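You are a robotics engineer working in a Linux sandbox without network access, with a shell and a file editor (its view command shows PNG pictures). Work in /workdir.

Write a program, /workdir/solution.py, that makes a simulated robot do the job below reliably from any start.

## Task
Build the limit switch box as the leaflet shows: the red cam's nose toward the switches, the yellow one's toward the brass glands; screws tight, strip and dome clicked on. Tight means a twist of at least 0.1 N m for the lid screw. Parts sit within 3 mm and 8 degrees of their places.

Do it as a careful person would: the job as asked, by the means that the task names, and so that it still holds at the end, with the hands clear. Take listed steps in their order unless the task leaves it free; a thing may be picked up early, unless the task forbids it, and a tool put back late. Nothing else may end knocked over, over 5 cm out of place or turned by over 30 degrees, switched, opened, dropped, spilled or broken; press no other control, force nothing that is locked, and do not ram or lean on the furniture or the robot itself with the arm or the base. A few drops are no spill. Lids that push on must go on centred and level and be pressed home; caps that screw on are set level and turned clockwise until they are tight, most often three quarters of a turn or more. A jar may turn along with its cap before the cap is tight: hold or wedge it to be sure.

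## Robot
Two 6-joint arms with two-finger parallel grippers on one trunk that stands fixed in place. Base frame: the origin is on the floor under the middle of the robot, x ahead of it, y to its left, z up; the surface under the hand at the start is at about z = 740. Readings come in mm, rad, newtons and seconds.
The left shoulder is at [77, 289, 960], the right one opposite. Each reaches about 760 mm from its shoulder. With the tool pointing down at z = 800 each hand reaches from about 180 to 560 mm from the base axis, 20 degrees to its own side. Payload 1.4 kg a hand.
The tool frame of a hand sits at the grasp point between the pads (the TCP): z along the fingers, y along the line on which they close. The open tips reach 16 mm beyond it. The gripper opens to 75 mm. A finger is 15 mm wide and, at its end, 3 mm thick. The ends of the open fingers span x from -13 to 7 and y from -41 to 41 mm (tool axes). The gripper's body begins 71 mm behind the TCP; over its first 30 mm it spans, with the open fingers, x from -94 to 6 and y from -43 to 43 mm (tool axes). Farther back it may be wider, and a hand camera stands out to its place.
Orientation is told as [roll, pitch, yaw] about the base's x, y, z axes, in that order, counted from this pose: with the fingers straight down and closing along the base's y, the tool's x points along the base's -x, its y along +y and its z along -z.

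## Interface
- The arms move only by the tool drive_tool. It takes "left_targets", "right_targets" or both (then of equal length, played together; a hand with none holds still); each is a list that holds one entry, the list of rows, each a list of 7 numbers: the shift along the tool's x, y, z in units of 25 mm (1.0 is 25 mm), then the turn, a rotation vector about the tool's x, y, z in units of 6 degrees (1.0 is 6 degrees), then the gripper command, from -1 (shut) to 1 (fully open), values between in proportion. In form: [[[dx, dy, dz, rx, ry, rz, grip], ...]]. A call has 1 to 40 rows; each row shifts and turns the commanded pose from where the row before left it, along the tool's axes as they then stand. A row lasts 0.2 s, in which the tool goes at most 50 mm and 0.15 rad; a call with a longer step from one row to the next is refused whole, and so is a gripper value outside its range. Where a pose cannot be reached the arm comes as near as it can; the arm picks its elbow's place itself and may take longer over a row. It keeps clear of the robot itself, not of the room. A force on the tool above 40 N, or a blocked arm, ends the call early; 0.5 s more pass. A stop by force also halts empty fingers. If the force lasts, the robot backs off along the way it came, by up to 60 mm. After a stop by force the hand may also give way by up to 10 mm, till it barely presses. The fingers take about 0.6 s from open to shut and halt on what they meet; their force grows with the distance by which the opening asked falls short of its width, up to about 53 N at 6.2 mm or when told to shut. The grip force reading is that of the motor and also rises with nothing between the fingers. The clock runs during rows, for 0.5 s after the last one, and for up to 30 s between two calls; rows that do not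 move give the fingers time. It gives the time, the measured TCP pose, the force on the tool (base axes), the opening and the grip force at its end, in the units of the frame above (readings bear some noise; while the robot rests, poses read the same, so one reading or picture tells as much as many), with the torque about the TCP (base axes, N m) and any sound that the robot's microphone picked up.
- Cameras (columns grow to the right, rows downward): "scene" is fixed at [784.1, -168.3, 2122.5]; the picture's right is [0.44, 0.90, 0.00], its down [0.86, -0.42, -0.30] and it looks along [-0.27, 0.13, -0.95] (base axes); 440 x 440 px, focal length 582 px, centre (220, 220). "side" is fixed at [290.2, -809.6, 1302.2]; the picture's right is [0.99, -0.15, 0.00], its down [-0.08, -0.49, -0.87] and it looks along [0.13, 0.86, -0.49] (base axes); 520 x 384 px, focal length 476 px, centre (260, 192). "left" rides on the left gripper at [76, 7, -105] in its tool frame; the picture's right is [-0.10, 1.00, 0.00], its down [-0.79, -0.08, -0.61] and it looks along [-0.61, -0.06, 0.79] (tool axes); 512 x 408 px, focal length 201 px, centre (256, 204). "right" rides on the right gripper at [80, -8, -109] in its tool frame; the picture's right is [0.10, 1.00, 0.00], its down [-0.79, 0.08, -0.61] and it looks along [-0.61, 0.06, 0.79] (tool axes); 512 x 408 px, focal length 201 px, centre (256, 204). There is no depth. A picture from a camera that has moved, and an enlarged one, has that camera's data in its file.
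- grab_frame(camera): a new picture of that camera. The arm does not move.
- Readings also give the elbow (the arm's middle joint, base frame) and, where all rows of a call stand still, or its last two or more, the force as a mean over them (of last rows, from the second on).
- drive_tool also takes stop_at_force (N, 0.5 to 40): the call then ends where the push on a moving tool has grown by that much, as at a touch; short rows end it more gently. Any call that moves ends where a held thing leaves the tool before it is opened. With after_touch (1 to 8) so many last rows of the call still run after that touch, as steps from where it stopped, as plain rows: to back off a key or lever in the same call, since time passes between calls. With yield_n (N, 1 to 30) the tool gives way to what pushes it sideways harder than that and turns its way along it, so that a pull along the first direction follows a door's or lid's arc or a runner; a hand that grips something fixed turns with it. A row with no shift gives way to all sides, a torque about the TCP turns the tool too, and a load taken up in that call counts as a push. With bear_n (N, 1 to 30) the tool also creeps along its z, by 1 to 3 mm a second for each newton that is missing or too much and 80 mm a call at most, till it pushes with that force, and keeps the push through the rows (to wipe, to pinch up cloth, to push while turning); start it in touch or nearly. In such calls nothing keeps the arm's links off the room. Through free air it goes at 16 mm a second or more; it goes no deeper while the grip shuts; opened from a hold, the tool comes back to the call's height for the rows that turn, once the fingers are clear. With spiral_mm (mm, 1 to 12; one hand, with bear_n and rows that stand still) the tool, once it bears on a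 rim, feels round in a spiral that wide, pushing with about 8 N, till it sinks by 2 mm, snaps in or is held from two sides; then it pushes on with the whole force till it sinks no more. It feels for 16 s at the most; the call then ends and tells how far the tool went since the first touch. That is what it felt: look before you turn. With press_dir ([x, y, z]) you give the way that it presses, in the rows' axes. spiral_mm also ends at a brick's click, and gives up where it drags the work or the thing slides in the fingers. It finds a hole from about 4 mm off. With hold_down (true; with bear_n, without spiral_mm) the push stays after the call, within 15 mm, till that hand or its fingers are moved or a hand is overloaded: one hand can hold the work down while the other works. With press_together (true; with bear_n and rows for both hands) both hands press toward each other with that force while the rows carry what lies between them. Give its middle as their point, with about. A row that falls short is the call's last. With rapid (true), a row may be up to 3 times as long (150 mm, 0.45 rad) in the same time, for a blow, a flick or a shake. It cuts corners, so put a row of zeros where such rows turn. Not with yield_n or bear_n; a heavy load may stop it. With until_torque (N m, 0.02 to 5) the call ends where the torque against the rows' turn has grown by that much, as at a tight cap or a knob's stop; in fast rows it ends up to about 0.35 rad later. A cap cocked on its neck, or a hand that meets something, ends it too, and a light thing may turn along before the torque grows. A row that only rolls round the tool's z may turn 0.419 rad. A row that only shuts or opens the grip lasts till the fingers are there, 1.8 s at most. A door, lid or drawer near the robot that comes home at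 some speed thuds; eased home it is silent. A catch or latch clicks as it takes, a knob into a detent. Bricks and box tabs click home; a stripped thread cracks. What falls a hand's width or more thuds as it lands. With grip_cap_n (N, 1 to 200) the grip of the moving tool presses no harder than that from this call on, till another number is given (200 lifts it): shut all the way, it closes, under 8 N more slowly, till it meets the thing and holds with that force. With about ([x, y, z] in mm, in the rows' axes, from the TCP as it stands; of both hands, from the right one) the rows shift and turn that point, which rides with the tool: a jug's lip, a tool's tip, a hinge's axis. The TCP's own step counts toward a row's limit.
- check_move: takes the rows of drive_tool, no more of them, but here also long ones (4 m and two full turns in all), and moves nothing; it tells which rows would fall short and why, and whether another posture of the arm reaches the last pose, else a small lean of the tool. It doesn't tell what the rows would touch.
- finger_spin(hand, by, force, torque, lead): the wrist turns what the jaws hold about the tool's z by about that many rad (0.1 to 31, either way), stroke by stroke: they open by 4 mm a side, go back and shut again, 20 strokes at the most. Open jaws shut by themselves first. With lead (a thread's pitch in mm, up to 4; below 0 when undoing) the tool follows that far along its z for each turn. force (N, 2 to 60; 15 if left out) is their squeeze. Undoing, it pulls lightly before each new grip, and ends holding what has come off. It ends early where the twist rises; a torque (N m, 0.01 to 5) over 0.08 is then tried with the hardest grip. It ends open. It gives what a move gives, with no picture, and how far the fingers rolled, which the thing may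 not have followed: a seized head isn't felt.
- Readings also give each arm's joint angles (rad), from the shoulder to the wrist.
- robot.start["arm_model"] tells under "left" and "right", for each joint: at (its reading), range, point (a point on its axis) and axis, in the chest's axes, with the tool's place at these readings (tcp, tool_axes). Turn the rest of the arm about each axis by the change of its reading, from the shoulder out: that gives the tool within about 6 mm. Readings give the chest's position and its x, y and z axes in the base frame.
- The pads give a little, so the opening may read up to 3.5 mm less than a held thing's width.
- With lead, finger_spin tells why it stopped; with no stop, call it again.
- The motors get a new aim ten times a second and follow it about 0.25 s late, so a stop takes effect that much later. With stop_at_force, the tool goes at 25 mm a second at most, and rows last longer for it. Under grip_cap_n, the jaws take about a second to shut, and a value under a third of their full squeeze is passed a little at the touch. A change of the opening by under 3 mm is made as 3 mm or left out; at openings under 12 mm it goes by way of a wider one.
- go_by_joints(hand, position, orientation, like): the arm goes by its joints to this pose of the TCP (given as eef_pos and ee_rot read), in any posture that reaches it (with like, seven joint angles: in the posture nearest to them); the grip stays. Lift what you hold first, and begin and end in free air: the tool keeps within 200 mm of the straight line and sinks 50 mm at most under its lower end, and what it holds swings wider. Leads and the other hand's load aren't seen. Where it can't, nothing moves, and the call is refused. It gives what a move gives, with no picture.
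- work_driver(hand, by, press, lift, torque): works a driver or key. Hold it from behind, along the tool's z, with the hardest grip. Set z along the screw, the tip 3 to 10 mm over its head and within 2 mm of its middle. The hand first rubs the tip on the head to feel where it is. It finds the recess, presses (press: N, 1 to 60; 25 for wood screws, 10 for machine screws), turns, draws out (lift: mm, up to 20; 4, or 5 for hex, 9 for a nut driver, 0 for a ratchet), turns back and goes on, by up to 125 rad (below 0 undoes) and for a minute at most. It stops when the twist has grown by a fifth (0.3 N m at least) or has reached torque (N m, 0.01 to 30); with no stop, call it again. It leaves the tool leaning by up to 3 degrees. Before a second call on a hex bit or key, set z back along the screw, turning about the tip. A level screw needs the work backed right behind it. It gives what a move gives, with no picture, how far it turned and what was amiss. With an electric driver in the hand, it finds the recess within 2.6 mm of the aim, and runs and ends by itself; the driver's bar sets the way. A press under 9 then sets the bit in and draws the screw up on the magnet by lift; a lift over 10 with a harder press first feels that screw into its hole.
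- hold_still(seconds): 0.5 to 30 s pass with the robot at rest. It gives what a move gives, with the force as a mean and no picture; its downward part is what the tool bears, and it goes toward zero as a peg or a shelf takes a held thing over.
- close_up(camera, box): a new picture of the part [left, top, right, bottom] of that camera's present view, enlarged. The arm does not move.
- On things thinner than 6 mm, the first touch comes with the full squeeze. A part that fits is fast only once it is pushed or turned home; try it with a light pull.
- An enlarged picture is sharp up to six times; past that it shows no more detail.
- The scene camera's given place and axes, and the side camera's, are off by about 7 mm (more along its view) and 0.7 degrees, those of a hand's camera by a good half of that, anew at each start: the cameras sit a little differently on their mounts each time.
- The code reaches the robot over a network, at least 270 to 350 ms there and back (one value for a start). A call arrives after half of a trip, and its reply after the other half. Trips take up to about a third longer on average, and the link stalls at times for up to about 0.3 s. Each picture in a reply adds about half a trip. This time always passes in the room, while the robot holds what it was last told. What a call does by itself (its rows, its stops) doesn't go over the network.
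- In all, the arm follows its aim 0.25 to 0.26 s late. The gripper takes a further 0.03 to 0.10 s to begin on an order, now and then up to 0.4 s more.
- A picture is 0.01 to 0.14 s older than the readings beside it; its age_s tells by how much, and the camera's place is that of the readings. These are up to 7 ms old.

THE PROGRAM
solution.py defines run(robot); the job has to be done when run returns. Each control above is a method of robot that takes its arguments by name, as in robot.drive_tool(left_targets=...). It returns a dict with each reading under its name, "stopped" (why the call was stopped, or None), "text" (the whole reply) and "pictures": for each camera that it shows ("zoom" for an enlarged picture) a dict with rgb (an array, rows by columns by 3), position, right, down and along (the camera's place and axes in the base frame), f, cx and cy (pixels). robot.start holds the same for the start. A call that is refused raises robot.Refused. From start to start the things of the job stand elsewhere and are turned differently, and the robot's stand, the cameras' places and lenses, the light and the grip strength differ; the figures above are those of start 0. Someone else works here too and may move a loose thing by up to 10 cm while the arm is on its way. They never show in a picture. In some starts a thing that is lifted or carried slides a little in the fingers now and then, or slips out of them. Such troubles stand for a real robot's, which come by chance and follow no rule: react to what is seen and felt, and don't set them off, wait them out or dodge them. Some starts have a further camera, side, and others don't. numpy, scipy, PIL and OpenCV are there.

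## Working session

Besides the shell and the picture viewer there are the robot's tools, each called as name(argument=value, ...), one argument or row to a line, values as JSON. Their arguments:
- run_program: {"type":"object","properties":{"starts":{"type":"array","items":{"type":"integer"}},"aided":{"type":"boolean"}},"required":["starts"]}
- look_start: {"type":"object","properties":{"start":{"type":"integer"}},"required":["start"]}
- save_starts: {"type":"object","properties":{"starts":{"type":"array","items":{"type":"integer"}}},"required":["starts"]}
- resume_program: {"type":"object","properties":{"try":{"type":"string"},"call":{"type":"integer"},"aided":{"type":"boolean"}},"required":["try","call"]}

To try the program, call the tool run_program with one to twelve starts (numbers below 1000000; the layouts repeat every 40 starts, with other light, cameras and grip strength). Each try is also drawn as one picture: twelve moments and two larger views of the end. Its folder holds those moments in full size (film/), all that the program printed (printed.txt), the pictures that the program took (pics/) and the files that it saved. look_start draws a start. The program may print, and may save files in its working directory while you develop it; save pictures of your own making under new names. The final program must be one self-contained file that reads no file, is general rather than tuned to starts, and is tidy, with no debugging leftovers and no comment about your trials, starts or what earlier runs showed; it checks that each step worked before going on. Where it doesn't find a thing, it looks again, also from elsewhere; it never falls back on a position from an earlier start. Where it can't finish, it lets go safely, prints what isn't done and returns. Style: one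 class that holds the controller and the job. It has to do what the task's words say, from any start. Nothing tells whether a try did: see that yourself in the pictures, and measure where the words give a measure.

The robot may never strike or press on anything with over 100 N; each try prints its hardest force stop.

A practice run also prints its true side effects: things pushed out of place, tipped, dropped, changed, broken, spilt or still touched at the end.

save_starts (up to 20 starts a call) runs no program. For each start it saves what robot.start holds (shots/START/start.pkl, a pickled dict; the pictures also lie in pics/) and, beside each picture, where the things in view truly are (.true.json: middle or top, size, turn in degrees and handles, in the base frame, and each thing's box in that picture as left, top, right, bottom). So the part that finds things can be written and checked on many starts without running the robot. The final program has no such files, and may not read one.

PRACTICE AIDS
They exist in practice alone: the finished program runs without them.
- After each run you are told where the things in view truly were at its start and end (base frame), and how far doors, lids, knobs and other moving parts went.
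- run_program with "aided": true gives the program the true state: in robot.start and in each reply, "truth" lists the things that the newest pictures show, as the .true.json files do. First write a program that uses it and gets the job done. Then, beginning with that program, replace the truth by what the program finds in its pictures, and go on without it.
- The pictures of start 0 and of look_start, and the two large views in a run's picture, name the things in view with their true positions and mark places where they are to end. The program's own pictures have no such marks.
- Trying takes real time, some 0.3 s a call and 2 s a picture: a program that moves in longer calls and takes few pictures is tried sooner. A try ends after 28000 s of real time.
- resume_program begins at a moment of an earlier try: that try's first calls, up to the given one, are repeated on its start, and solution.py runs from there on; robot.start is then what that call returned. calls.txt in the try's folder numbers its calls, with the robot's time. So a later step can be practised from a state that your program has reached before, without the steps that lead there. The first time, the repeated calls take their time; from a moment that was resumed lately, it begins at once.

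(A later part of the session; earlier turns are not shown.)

View /tmp/v.png

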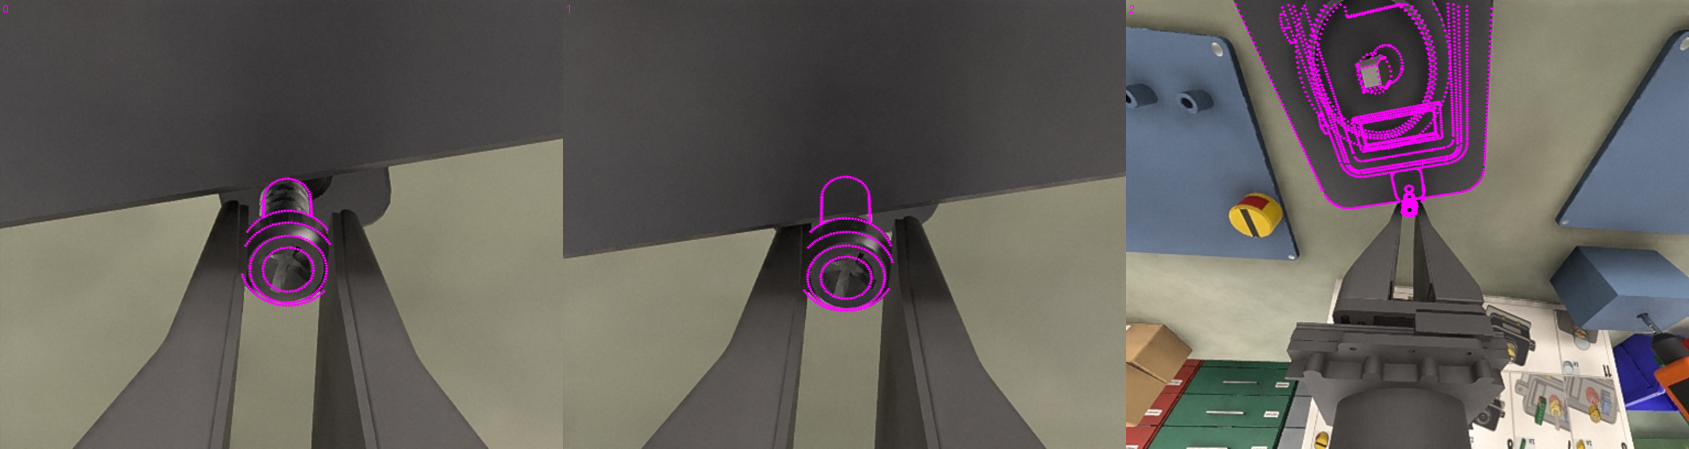

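```bash
cd /workdir; wc -l src/*.py; cat build.sh; ls dev
```

```text
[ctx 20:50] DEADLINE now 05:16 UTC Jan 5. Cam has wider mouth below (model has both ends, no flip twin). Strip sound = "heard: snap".
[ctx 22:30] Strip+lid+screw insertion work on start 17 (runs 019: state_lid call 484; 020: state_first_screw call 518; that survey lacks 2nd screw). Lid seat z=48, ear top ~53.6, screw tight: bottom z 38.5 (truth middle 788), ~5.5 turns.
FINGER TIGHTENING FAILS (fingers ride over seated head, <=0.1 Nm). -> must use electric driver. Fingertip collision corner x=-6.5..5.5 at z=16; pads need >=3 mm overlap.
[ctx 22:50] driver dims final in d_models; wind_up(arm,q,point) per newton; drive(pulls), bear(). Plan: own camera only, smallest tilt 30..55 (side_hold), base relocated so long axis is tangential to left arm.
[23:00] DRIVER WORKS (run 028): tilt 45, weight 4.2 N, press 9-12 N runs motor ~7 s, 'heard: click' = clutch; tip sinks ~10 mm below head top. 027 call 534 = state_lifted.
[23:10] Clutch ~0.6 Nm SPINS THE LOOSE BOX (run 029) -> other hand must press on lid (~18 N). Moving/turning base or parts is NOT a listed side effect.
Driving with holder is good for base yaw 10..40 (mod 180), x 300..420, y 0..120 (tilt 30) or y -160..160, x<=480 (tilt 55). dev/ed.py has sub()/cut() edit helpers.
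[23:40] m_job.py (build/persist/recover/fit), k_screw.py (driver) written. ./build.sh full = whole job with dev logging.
[01:55 Jan4] Screw upending: light grip by position (cap is quantised +25 N) + stroke on lid boss works. Sim is the bottleneck (1-2 s real per sim s): always run 12 starts.
   384 src/a_geometry.py
   143 src/b_arm.py
   125 src/c_search.py
   211 src/d_models.py
    32 src/d_steps.py
   163 src/e_space.py
   148 src/e_tfind.py
   203 src/f_robot.py
   114 src/g_sight.py
   133 src/h_survey.py
   156 src/i_plan.py
   263 src/j_handle.py
    99 src/k_screw.py
   128 src/m_job.py
  2302 total
#!/bin/bash
# build.sh [experiment]: dev build, or the final file with no argument
cd /workdir
if [ -z "$1" ]; then cat src/[a-y]_*.py | grep -v 'self\.note(' > solution.py; else cat src/[a-y]_*.py dev/tail.py dev/$1.py > solution.py; fi
python3 -c "import ast;ast.parse(open('/workdir/solution.py').read())"
P_beacon drum.pkl
P_cam.pkl
P_clear dome.pkl
P_lid screw.pkl
P_micro switch.pkl
P_switch box lid.pkl
P_switch spacer.pkl
P_terminal strip.pkl
X_beacon drum.pkl
X_cam.pkl
X_clear dome.pkl
X_lid screw.pkl
X_micro switch.pkl
X_switch box lid.pkl
X_switch spacer.pkl
X_terminal strip.pkl
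__pycache__
base_P.pkl
base_P2.pkl
base_P3.pkl
base_P4.pkl
cal.py
cams.pkl
e_tmp.py
ed.py
exp1.py
exp2.py
exp3.py
exp4.py
exp5.py
exp6.py
exp7.py
fake.py
finger_P.pkl
fit_base.py
fit_base2.py
fit_big.py
fit_cam.py
fit_cam2.py
fit_dome.py
fit_driver.py
fit_finger.py
fit_parts.py
fit_screw.py
fit_sp.py
fit_strip.py
fit_tip.py
full.py
kin.pkl
kin1.py
kin2.py
kin3.py
kin4.py
kin5.pkl
kin5.py
lg.sh
lib.py
lib2.py
pm.py
pm0.py
res.py
resume.txt
t_a.py
t_cal.py
t_chk.py
t_drv.py
t_find.py
t_fr.py
t_fr2.py
t_fr3.py
t_leaf.py
t_plan.py
t_screw.py
t_screw2.py
t_screw3.py
t_seat.py
t_site.py
t_sp.py
t_turn.py
t_up.py
t_v.py
tail.py
viz.py
```

```bash
cd /workdir; cat src/a_geometry.py src/b_arm.py
```

```text
import functools
import itertools

import cv2
import numpy as np
from scipy.optimize import least_squares
from scipy.sparse.csgraph import dijkstra

HANDS = ('left', 'right')
BOTH = (-1, 1)
TABLE = 740.0
UP = np.array([0.0, 0.0, 1.0])
DOWN = np.diag([-1.0, 1.0, -1.0])       # tool axes with the fingers straight down


# ---------------------------------------------------------------- poses

def rot(vector):
    return cv2.Rodrigues(np.asarray(vector, float))[0]


def rot_x(degrees):
    return rot([np.radians(degrees), 0, 0])


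def rot_y(degrees):
    return rot([0, np.radians(degrees), 0])


def rot_z(degrees):
    return rot([0, 0, np.radians(degrees)])


def rotvec(R):
    """Rotation vector of a rotation matrix."""
    w = np.array([R[2, 1] - R[1, 2], R[0, 2] - R[2, 0], R[1, 0] - R[0, 1]]) / 2
    sine, cosine = np.linalg.norm(w), (np.trace(R[:3, :3]) - 1) / 2
    if cosine < -0.99:
        return cv2.Rodrigues(np.ascontiguousarray(R[:3, :3]))[0].ravel()
    return w * (np.arctan2(sine, cosine) / sine if sine > 1e-9 else 1.0)


def pose(R=np.eye(3), at=(0, 0, 0)):
    """A 4 x 4 pose, or an array of them."""
    X = np.zeros(np.broadcast_shapes(np.shape(R)[:-2], np.shape(at)[:-1]) + (4, 4))
    X[..., :3, :3], X[..., :3, 3], X[..., 3, 3] = R, at, 1
    return X


def inverse(X):
    back = np.swapaxes(X[..., :3, :3], -1, -2)
    return pose(back, -(back @ X[..., :3, 3:])[..., 0])


def apply(X, points):
    return np.asarray(points, float) @ X[:3, :3].T + X[:3, 3]


def shifted(X, by):
    return pose(X[..., :3, :3], X[..., :3, 3] + by)


def nudged(X, step):
    """X shifted by step[:3] and turned about its own origin by step[3:], in the outer axes."""
    return pose(rot(step[3:]) @ X[:3, :3], X[:3, 3] + step[:3])


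def gap(X, Y):
    """The step that nudges X into Y."""
    return np.r_[Y[:3, 3] - X[:3, 3], rotvec(Y[:3, :3] @ X[:3, :3].T)]


def size(step, lever):
    """How far a step moves a point that lies lever mm from the origin, roughly."""
    return float(np.linalg.norm(np.r_[step[:3], lever * step[3:]]))


def firmness(mm, degrees, axes=np.eye(3), about=np.zeros(3)):
    """A 6 x 6 matrix that holds a pose to within so many mm and degrees, along and about the axes.

    The mm hold for the point to which about leads from the pose's origin.
    """
    J = np.kron(np.eye(2), axes.T)
    J[:3, 3:] = cross(about, axes.T)
    return J.T @ np.diag(np.r_[mm * np.ones(3), np.radians(degrees) * np.ones(3)] ** -2) @ J


def loosened(firm, mm, degrees):
    """A firmness, after errors of so many mm and degrees have been added."""
    return np.linalg.inv(np.linalg.inv(firm) + np.linalg.inv(firmness(mm, degrees)))


def unit(v):
    v = np.asarray(v, float)
    return v / np.maximum(np.linalg.norm(v, axis=-1, keepdims=True), 1e-12)


def cross(a, b):
    return np.stack([a[..., 1] * b[..., 2] - a[..., 2] * b[..., 1],
                     a[..., 2] * b[..., 0] - a[..., 0] * b[..., 2],
                     a[..., 0] * b[..., 1] - a[..., 1] * b[..., 0]], -1)


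def angle(a, b):
    """Angle between two directions, in degrees."""
    return float(np.degrees(np.arccos(np.clip(unit(a) @ unit(b), -1, 1))))


def swing(a, b):
    """The shortest rotation that takes direction a to direction b."""
    axis = cross(unit(a), unit(b))
    if np.linalg.norm(axis) < 1e-9:
        axis = cross(unit(a), unit([0.3, 0.5, 0.7]))
    return rot(unit(axis) * np.radians(angle(a, b)))


def heading(X):
    return float(np.degrees(np.arctan2(X[1, 0], X[0, 0])))


# ---------------------------------------------------------------- shapes

def ring(radius, x=0.0, y=0.0, n=24):
    a = np.arange(n) * 2 * np.pi / n
    return np.c_[x + radius * np.cos(a), y + radius * np.sin(a)]


def rect(half_x, half_y, x=0.0, y=0.0, corner=0.0, n=5):
    signs = [(1, 1), (-1, 1), (-1, -1), (1, -1)]
    if corner == 0:
        return np.array(signs) * [half_x, half_y] + [x, y]
    points = []
    for k, (sx, sy) in enumerate(signs):
        a = (k + np.linspace(0, 1, n)) * np.pi / 2
        points.append(np.c_[x + sx * (half_x - corner) + corner * np.cos(a),
                            y + sy * (half_y - corner) + corner * np.sin(a)])
    return np.vstack(points)


def loft(*levels, colour=None, at=None, weight=1.0):
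    """A body through (outline, height) levels.

    It has four-cornered faces, and edges: rows of the two ends and the normals of the two faces.
    """
    V = np.array([np.c_[outline, np.full(len(outline), z)] for outline, z in levels])
    top = np.tile(UP, (1, V.shape[1], 1))
    W = np.roll(V, -1, 1)
    N = unit(cross(W[1:] - V[:-1], V[1:] - W[:-1]))
    faces = [np.stack([V[:-1], W[:-1], W[1:], V[1:]], 2).reshape(-1, 4, 3), fan(V[0, ::-1]), fan(V[-1])]
    around = np.stack([V, W, np.vstack([-top, N]), np.vstack([N, top])], 2).reshape(-1, 4, 3)
    upward = np.stack([V[:-1], V[1:], np.roll(N, 1, 1), N], 2).reshape(-1, 4, 3)
    return placed(dict(faces=np.vstack(faces), edges=np.vstack([around, upward]), colour=colour, weight=weight), at)


def fan(outline):
    if len(outline) == 4:
        return outline[None]
    middle = np.broadcast_to(outline.mean(0), outline.shape)
    return np.stack([middle, outline, np.roll(outline, -1, 0), np.roll(outline, -2, 0)], 1)[::2]


def prism(outline, low, high, **options):
    return loft((outline, low), (outline, high), **options)


def turned(*profile, x=0.0, y=0.0, n=32, **options):
    """A body of revolution through (radius, height) pairs."""
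    return loft(*[(ring(radius, x, y, n), z) for radius, z in profile], **options)


def mark(outline, z, colour=None, at=None, weight=1.0):
    """A patch on a face that looks along z: a hole's mouth, a stripe, a label."""
    V = np.c_[outline, np.full(len(outline), z + 0.14 * bool(colour))]
    normal = np.broadcast_to(UP, V.shape)
    edges = np.stack([V, np.roll(V, -1, 0), normal, 0 * normal], 1)
    faces = fan(V) if colour else np.zeros((0, 4, 3))
    return placed(dict(faces=faces, edges=edges, colour=colour, weight=weight), at)


def placed(body, at):
    if at is None:
        return body
    edges = body['edges'] @ at[:3, :3].T
    edges[:, :2] += at[:3, 3]
    return dict(body, faces=apply(at, body['faces']), edges=edges)


def block(half_x, half_y, low, high, x=0.0, y=0.0, corner=0.0):
    """An upright box with round corners, to keep clear of."""
    return [x, y, (low + high) / 2, half_x - corner, half_y - corner, (high - low) / 2, corner]


def post(radius, low, high, x=0.0, y=0.0):
    return block(radius, radius, low, high, x, y, radius)


def face_normals(faces):
    """Normals as long as twice the faces' areas."""
    return cross(faces[:, 2] - faces[:, 0], faces[:, 3] - faces[:, 1])


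def spread(sizes, count):
    """Spreads count samples evenly over pieces of these sizes: each one's piece and place in it."""
    ends = np.cumsum(sizes)
    along = (np.arange(count) + 0.5) * ends[-1] / count
    index = np.searchsorted(ends, along)
    return index, np.clip(1 - (ends[index] - along) / sizes[index], 0.02, 0.98)[:, None]


def shape(bodies, spacing, layout=None):
    """Joins bodies and spreads points along their edges and over their coloured faces."""
    faces = np.vstack([body['faces'][:0 if body.get('clear') else None] for body in bodies])
    edges = np.vstack([body['edges'] for body in bodies])
    weights = np.concatenate([np.full(len(body['edges']), body['weight']) for body in bodies])
    length = np.linalg.norm(edges[:, 1] - edges[:, 0], axis=1) * (weights > 0)
    index, t = layout = layout or spread(length, int(length.sum() / spacing))
    a, b, n1, n2 = edges[index].transpose(1, 0, 2)
    spots, facing, colours = np.zeros((0, 3)), np.zeros((0, 3)), []
    for body in (body for body in bodies if body['colour']):
        normals = face_normals(body['faces'])
        area = np.linalg.norm(normals, axis=1) / 2
        face, u = spread(area, int(1.5 * np.sqrt(area.sum()) / spacing) + 1)
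        u, v = 0.1 + 0.8 * u, 0.1 + 0.8 * (np.arange(len(u))[:, None] * 0.618 % 1)
        p, q, r, s = body['faces'][face].transpose(1, 0, 2)
        spots = np.vstack([spots, (1 - v) * ((1 - u) * p + u * q) + v * ((1 - u) * s + u * r)])
        facing, colours = np.vstack([facing, unit(normals[face])]), colours + [body['colour']] * len(face)
    return dict(faces=faces, point=a + t * (b - a), tangent=unit(b - a), n1=n1, n2=n2, layout=layout,
                sharp=(n1 * n2).sum(1) < 0.8, weight=weights[index],
                spot=spots, facing=facing, colour=np.array(colours))


# ---------------------------------------------------------------- pictures

def camera_pose(picture):
    u, _, v = np.linalg.svd(np.array([picture['right'], picture['down'], picture['along']], float).T)
    return pose(u @ v, picture['position'])


def make_view(picture, camera):
    """A picture with its camera's pose; blockers are faces known to stand in the way."""
    image = np.log(picture['rgb'].astype(np.float32) + 12)
    return dict(rgb=picture['rgb'], image=image, blurred={}, camera=camera, f=picture['f'],
                centre=np.array([picture['cx'], picture['cy']]) - 0.5, blockers=np.zeros((0, 4, 3)),
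                tint=np.array([0, 0, np.median(image[::4, ::4, 1])], np.float32))


def moved_view(view, X):
    """The view in another frame; X takes points from the old frame to the new one."""
    return dict(view, camera=X @ view['camera'], blockers=apply(X, view['blockers']))


def project(view, points):
    local = apply(inverse(view['camera']), points)
    return local[..., :2] / np.maximum(local[..., 2:], 1.0) * view['f'] + view['centre']


def rays(view, pixels):
    flat = (np.asarray(pixels, float) - view['centre']) / view['f']
    return np.concatenate([flat, np.ones_like(flat[..., :1])], -1) @ view['camera'][:3, :3].T


def on_level(view, pixels, z):
    """Where the rays through these pixels meet the level z."""
    eye, along = view['camera'][:3, 3], rays(view, pixels)
    return eye + along * ((z - eye[2]) / np.minimum(along[..., 2], -1e-3))[..., None]


def in_frame(view, pixels, margin=0):
    height, width = view['rgb'].shape[:2]
    return ((pixels >= margin) & (pixels <= [width - 1 - margin, height - 1 - margin])).all(-1)


def hidden(points, faces, eye):
    """Which points have one of the faces between them and the eye."""
    F = faces - eye
    normal = unit(face_normals(F))
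    offset = (normal * F[:, 0]).sum(1)
    front = offset < -1e-6
    F, normal, offset = F[front], normal[front], offset[front]
    P = (points - eye).astype(np.float32)
    inside = P @ normal.T.astype(np.float32) < (offset - 0.12).astype(np.float32)
    for k in range(4):
        inside &= P @ cross(F[:, k], F[:, (k + 1) % 4]).T.astype(np.float32) <= 0
    return inside.any(1)


def in_sight(view, points):
    return in_frame(view, project(view, points)) & ~hidden(points, view['blockers'], view['camera'][:3, 3])


def visible_edges(model, X, view, limit=700):
    """Indices of the model's edge points that the view shows with the model at X, and how far they are thinned."""
    eye = apply(inverse(X), view['camera'][:3, 3])
    toward = unit(eye - model['point'])
    one, two = (toward * model['n1']).sum(1), (toward * model['n2']).sum(1)
    outline = (one > 0) != (two > 0)
    index = np.flatnonzero((outline | model['sharp']) & (np.maximum(one, two) > np.where(model['sharp'], 0.08, 0)))
    index = index[in_frame(view, project(view, apply(X, model['point'][index])), 3)]
    stride = len(index) // (2 * limit) + 1
    index = index[::stride]
    faces = np.vstack([model['faces'], apply(inverse(X), view['blockers'])])
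    return index[~hidden(model['point'][index], faces, eye)], stride


def find_steps(view, pixels, normals, reach, keep=4):
    """The strongest steps in colour across each pixel, within reach: their offsets and strengths."""
    pitch = max(1, int(round(reach / 9)))
    if pitch not in view['blurred']:
        view['blurred'][pitch] = cv2.GaussianBlur(view['image'], (0, 0), 0.55 * pitch)
    count = int(np.ceil(reach / pitch)) + 2
    line = pixels[:, None] + np.arange(-count, count + 1)[:, None] * pitch * normals[:, None]
    side = normals[:, None, ::-1] * [-1.5, 1.5] * pitch
    profile = sum(cv2.remap(view['blurred'][pitch], (line + k * side).astype(np.float32), None,
                            cv2.INTER_LINEAR, borderMode=cv2.BORDER_REPLICATE) for k in (-1, 0, 1)) / 3
    change = profile[:, 2:] - profile[:, :-2]
    grey = change.mean(2, keepdims=True)
    slope = np.sqrt(grey[..., 0] ** 2 + 1.5 * ((change - grey) ** 2).sum(2))
    before, here, after = slope[:, :-2], slope[:, 1:-1], slope[:, 2:]
    peak = np.where((here > before) & (here >= after), here, 0)
    where = np.arange(2 - count, count - 1) + 0.5 * (before - after) / np.minimum(before - 2 * here + after, -1e-6)
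    best = np.argsort(-peak, 1)[:, :keep]
    peak, where = np.take_along_axis(peak, best, 1), np.take_along_axis(where, best, 1)
    return np.where(peak > 0, where, 0) * pitch, peak ** 2 / (peak ** 2 + 0.07 ** 2)


def match_edges(model, X, view, reach, limit=700):
    """Pairs the model's visible edge points with steps in the picture up to reach mm away."""
    index, stride = visible_edges(model, X, view, limit)
    if len(index) < 4:
        return None
    points = apply(X, model['point'][index])
    pixels = project(view, points)
    along = project(view, points + model['tangent'][index] @ X[:3, :3].T * 0.1) - pixels
    normals = unit(along)[:, ::-1] * [-1, 1]
    scale = view['f'] / np.median(apply(inverse(view['camera']), points)[:, 2])
    offsets, strength = find_steps(view, pixels, normals, max(reach * scale, 3))
    return dict(view=view, index=index, stride=stride, normals=normals, scale=scale, strength=strength,
                weight=model['weight'][index], steps=(pixels * normals).sum(1)[:, None] + offsets)


def edge_errors(match, points, width):
    """Per edge point: its error in mm, how far to trust it, and the error's slope along a shift."""
    view, normals = match['view'], match['normals']
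    local = apply(inverse(view['camera']), points)
    flat = local[:, :2] / local[:, 2:]
    errors = (match['steps'] - ((flat * view['f'] + view['centre']) * normals).sum(1)[:, None]) / match['scale']
    width = max(width, 0.7 / match['scale'])
    likely = match['strength'] * np.exp(-0.5 * (errors / width) ** 2)
    total = likely.sum(1) + 1e-9
    slope = np.c_[normals, -(normals * flat).sum(1)] * (view['f'] / match['scale'] / local[:, 2:])
    return ((likely * errors).sum(1) / total, total / (total + 0.15) * match['weight'] / width ** 2,
            slope @ view['camera'][:3, :3].T, likely.max(1))


def fit_pose(model, X, views, reach, fine=0.2, prior=None, limit=700):
    """Moves the model from X till its edges lie on those in the views.

    prior is a pose and a 6 x 6 firmness that holds the fit near it. Returns the pose, the share
    of the edges that found a match, and the firmness of the result.
    """
    width, score, H = reach / 2, 0.0, np.zeros((6, 6))
    damping = np.diag([1, 1, 1] + 3 * [np.var(model['point'], 0).sum()])
    while True:
        matches = [m for m in (match_edges(model, X, v, 2.5 * width, limit) for v in views) if m]
        if not matches:
            return X, 0.0, np.zeros((6, 6))
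        for shrink in (1.0, 0.85, 0.7, 0.6) if width > fine else (1.0,) * 4:
            H, g, found, count = np.zeros((6, 6)), np.zeros(6), 0.0, 0.0
            for match in matches:
                points = apply(X, model['point'][match['index']])
                error, trust, slope, quality = edge_errors(match, points, max(width * shrink, fine))
                J = np.c_[slope, cross(points - X[:3, 3], slope)]
                trust = trust * min(1.0, 60 / len(trust))
                H += (J.T * trust) @ J
                g += (J.T * trust) @ error
                found += quality @ match['weight']
                count += match['weight'].sum()
            firm = H + damping * 0.02 / width ** 2
            if prior is not None:
                firm, g = firm + prior[1], g + prior[1] @ gap(X, prior[0])
            X, score = nudged(X, np.linalg.solve(firm, g)), found / count
        if width <= fine:
            return X, score, H
        width = max(width * 0.5, fine)


# ---------------------------------------------------------------- the arm
# Joints are counted alike for both arms: swing, shoulder, elbow, wrist pitch, wrist lean, roll.

USUAL_SAG = np.array([0, 0.05, 0.1, 0.3, 0.2, 0.3])     # degrees per unit of weight moment
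STIFFNESS = np.array([78, 78, 80, 13, 9.5, 9]) * 1e3    # N mm per rad by which a joint is off its aim


def arm_geometry(model, chest):
    """Link lengths and joint limits out of the robot's arm model."""
    real = [0, 1, 3, 4, 5, 6]
    at, limits, point, axis = (np.array(model[key], float)[real] for key in ('at', 'range', 'point', 'axis'))
    outward = cross(axis[1], UP)
    wrist = point[4] + axis[4] * ((point[5] - point[4]) @ axis[4])
    forearm = point[3] - point[2]
    side = -np.sign(axis[0, 2])
    sign, zero = np.array([-side, 1, 1, 1, side, side]), np.array([0, 0, 0, 0, np.pi / 2, 0])
    return dict(errors=np.array([np.zeros(6), USUAL_SAG]), sign=sign, zero=zero,
                limits=np.sort((limits - zero[:, None]) * sign[:, None], 1),
                root=np.r_[point[0, :2], point[1, 2]] + chest, offset=(point[1] - point[0]) @ outward,
                upper=np.linalg.norm(point[2] - point[1]), fore=np.linalg.norm(forearm),
                bend=at[1] + at[2] - np.arctan2(forearm @ outward, forearm[2]),
                drop=np.linalg.norm(wrist - point[3]), wrist=np.array(model['tool_axes']) @ (wrist - model['tcp']))


def axis_turns(axis, angles):
    """Rotations about one coordinate axis, for an array of angles."""
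    R = np.zeros(np.shape(angles) + (3, 3))
    i, j = (axis + 1) % 3, (axis + 2) % 3
    R[..., axis, axis] = 1
    R[..., i, i] = R[..., j, j] = np.cos(angles)
    R[..., j, i] = np.sin(angles)
    R[..., i, j] = -R[..., j, i]
    return R


def forward(arm, q):
    """Tool poses and the places of shoulder, elbow, wrist pitch and wrist, for joint angles q."""
    q = np.asarray(q, float)
    pitch = q[..., 1] + q[..., 2] + q[..., 3]
    slant = np.stack([0 * pitch + np.pi / 2, q[..., 1], q[..., 1] + q[..., 2] - arm['bend'], pitch], -1)
    length = np.array([arm['offset'], arm['upper'], arm['fore'], arm['drop']])
    out, up = np.cumsum(length * np.sin(slant), -1), np.cumsum(length * np.cos(slant), -1)
    chain = arm['root'] + np.stack([out * np.cos(q[..., :1]), out * np.sin(q[..., :1]), up], -1)
    R = (axis_turns(2, q[..., 0]) @ axis_turns(1, pitch - np.pi) @ axis_turns(0, q[..., 4])
         @ axis_turns(2, q[..., 5]) @ DOWN)
    return pose(R, chain[..., 3, :] - R @ arm['wrist']), chain


def joint_room(arm, q):
    return np.minimum(q - arm['limits'][:, 0], arm['limits'][:, 1] - q).min(-1)


def backward(arm, X, limited=True):
    """Joint angles for tool poses X, and the room (rad) left to the nearest limit: below 0 out of reach."""
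    wrist = X[..., :3, 3] + X[..., :3, :3] @ arm['wrist'] - arm['root']
    turn = np.arctan2(wrist[..., 1], wrist[..., 0])
    M = axis_turns(2, -turn) @ X[..., :3, :3] @ DOWN
    lean, roll = -np.arcsin(np.clip(M[..., 1, 2], -1, 1)), np.arctan2(M[..., 1, 0], M[..., 1, 1])
    pitch = np.arctan2(M[..., 0, 2], M[..., 2, 2]) + np.pi
    out = np.hypot(wrist[..., 0], wrist[..., 1]) - arm['offset'] - arm['drop'] * np.sin(pitch)
    up = wrist[..., 2] - arm['drop'] * np.cos(pitch)
    a, b = arm['upper'], arm['fore']
    cosine = (out ** 2 + up ** 2 - a ** 2 - b ** 2) / (2 * a * b)
    fold = np.arccos(np.clip(cosine, -1, 1))
    shoulder = np.arctan2(out, up) - np.arctan2(b * np.sin(fold), a + b * np.cos(fold))
    elbow = fold + arm['bend']
    q = np.stack([turn, shoulder, elbow, pitch - shoulder - elbow, lean, roll], -1)
    room = np.where(cosine < 1, 0.5 * (fold - 0.3), 0.85 - cosine)
    return q, np.minimum(room, joint_room(arm, q)) if limited else room


def weight_moments(arm, q):
    """How hard the arm's own weight turns each joint, in rough units."""
    X, chain = forward(arm, q)
    hand = X[..., :3, 3] + X[..., :3, :3] @ [-35.0, 0, -110]
    side = axis_turns(2, q[..., 0])[..., :, 1]
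    lean = (axis_turns(2, q[..., 0]) @ axis_turns(1, q[..., 1:4].sum(-1) - np.pi))[..., :, 0]

    def moment(axis, joint, *masses):
        return sum(m * (axis * cross(p - chain[..., joint, :], -UP)).sum(-1) for m, p in masses) / 100

    elbow, wrist = chain[..., 1, :], chain[..., 2, :]
    return np.stack([0 * q[..., 0], moment(side, 0, (1, hand), (0.6, wrist), (0.9, elbow)),
                     moment(side, 1, (1, hand), (0.6, wrist)), moment(side, 2, (1, hand)),
                     moment(lean, 3, (1, hand)), moment(-X[..., :3, 2], 3, (1, hand))], -1)


def joint_errors(arm, q):
    """True joint angles less read ones: an offset, and a sag under the arm's weight."""
    return np.radians(arm['errors'][0] + arm['errors'][1] * weight_moments(arm, q))


def true_pose(arm, read):
    q = backward(arm, read)[0]
    return forward(arm, q + joint_errors(arm, q))[0]


def motor_joints(arm, X):
    """The angles that the motors read when the tool truly is at X, and the room left to their limits."""
    true, room = backward(arm, X, limited=False)
    q = true - joint_errors(arm, true - joint_errors(arm, true))
    return q, np.minimum(np.minimum(room, joint_room(arm, q)), 0.5 * (q[..., 2] - arm['bend'] - 0.3))


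def wind_up(arm, q):
    """How far beyond q the motors must aim for each newton with which the fingertips are to pull straight up."""
    heights = forward(arm, q[..., None, :] + 1e-5 * np.eye(7, 6))[0][..., 2, :] @ [0, 0, 10, 1]
    return (heights[..., :6] - heights[..., 6:]) / 1e-5 / STIFFNESS


def circling(radii):
    """Level offsets that go round once in four rows. They keep the joints from sticking."""
    turn = np.arange(len(radii)) * np.pi / 2
    return np.c_[np.cos(turn), np.sin(turn), 0 * turn] * np.array(radii)[:, None]


def calibrate(arms, sightings, base):
    """Finds each arm's joint errors, and the base's pose, from sightings of the standing base.

    A sighting is a hand, its read pose, and the base's pose in the frame of its fingers.
    """
    hands, middle = list(arms), pose(at=50 * UP)
    base = pose(rot_z(heading(base)), [*base[:2, 3], TABLE])

    def misses(values):
        for k, hand in enumerate(hands):
            arms[hand]['errors'] = values[12 * k:12 * k + 12].reshape(2, 6)
        B = nudged(base, np.r_[values[-4:-1], 0, 0, np.radians(values[-1])])
        rows = []
        for hand in hands:
            own = [sighting[1:] for sighting in sightings if sighting[0] == hand]
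            if own:
                read, seen = np.array(own).transpose(1, 0, 2, 3)
                rows += [gap(B @ middle, X) * [1, 1, 1, 230, 230, 230] for X in true_pose(arms[hand], read) @ seen @ middle]
        return B, np.array(rows)

    usual = np.r_[np.tile(np.r_[np.zeros(6), USUAL_SAG], len(hands)), np.zeros(4)]
    spread_ = np.r_[np.tile([1.5, 2, 2, 3, 3, 3, 1, .06, .1, .3, .3, .4], len(hands)), 50, 50, 0.5, 10]
    fit = least_squares(lambda values: np.r_[misses(values)[1].ravel(), 0.8 * (values - usual) / spread_],
                        usual, loss='soft_l1', f_scale=1.2)
    return misses(fit.x)
```

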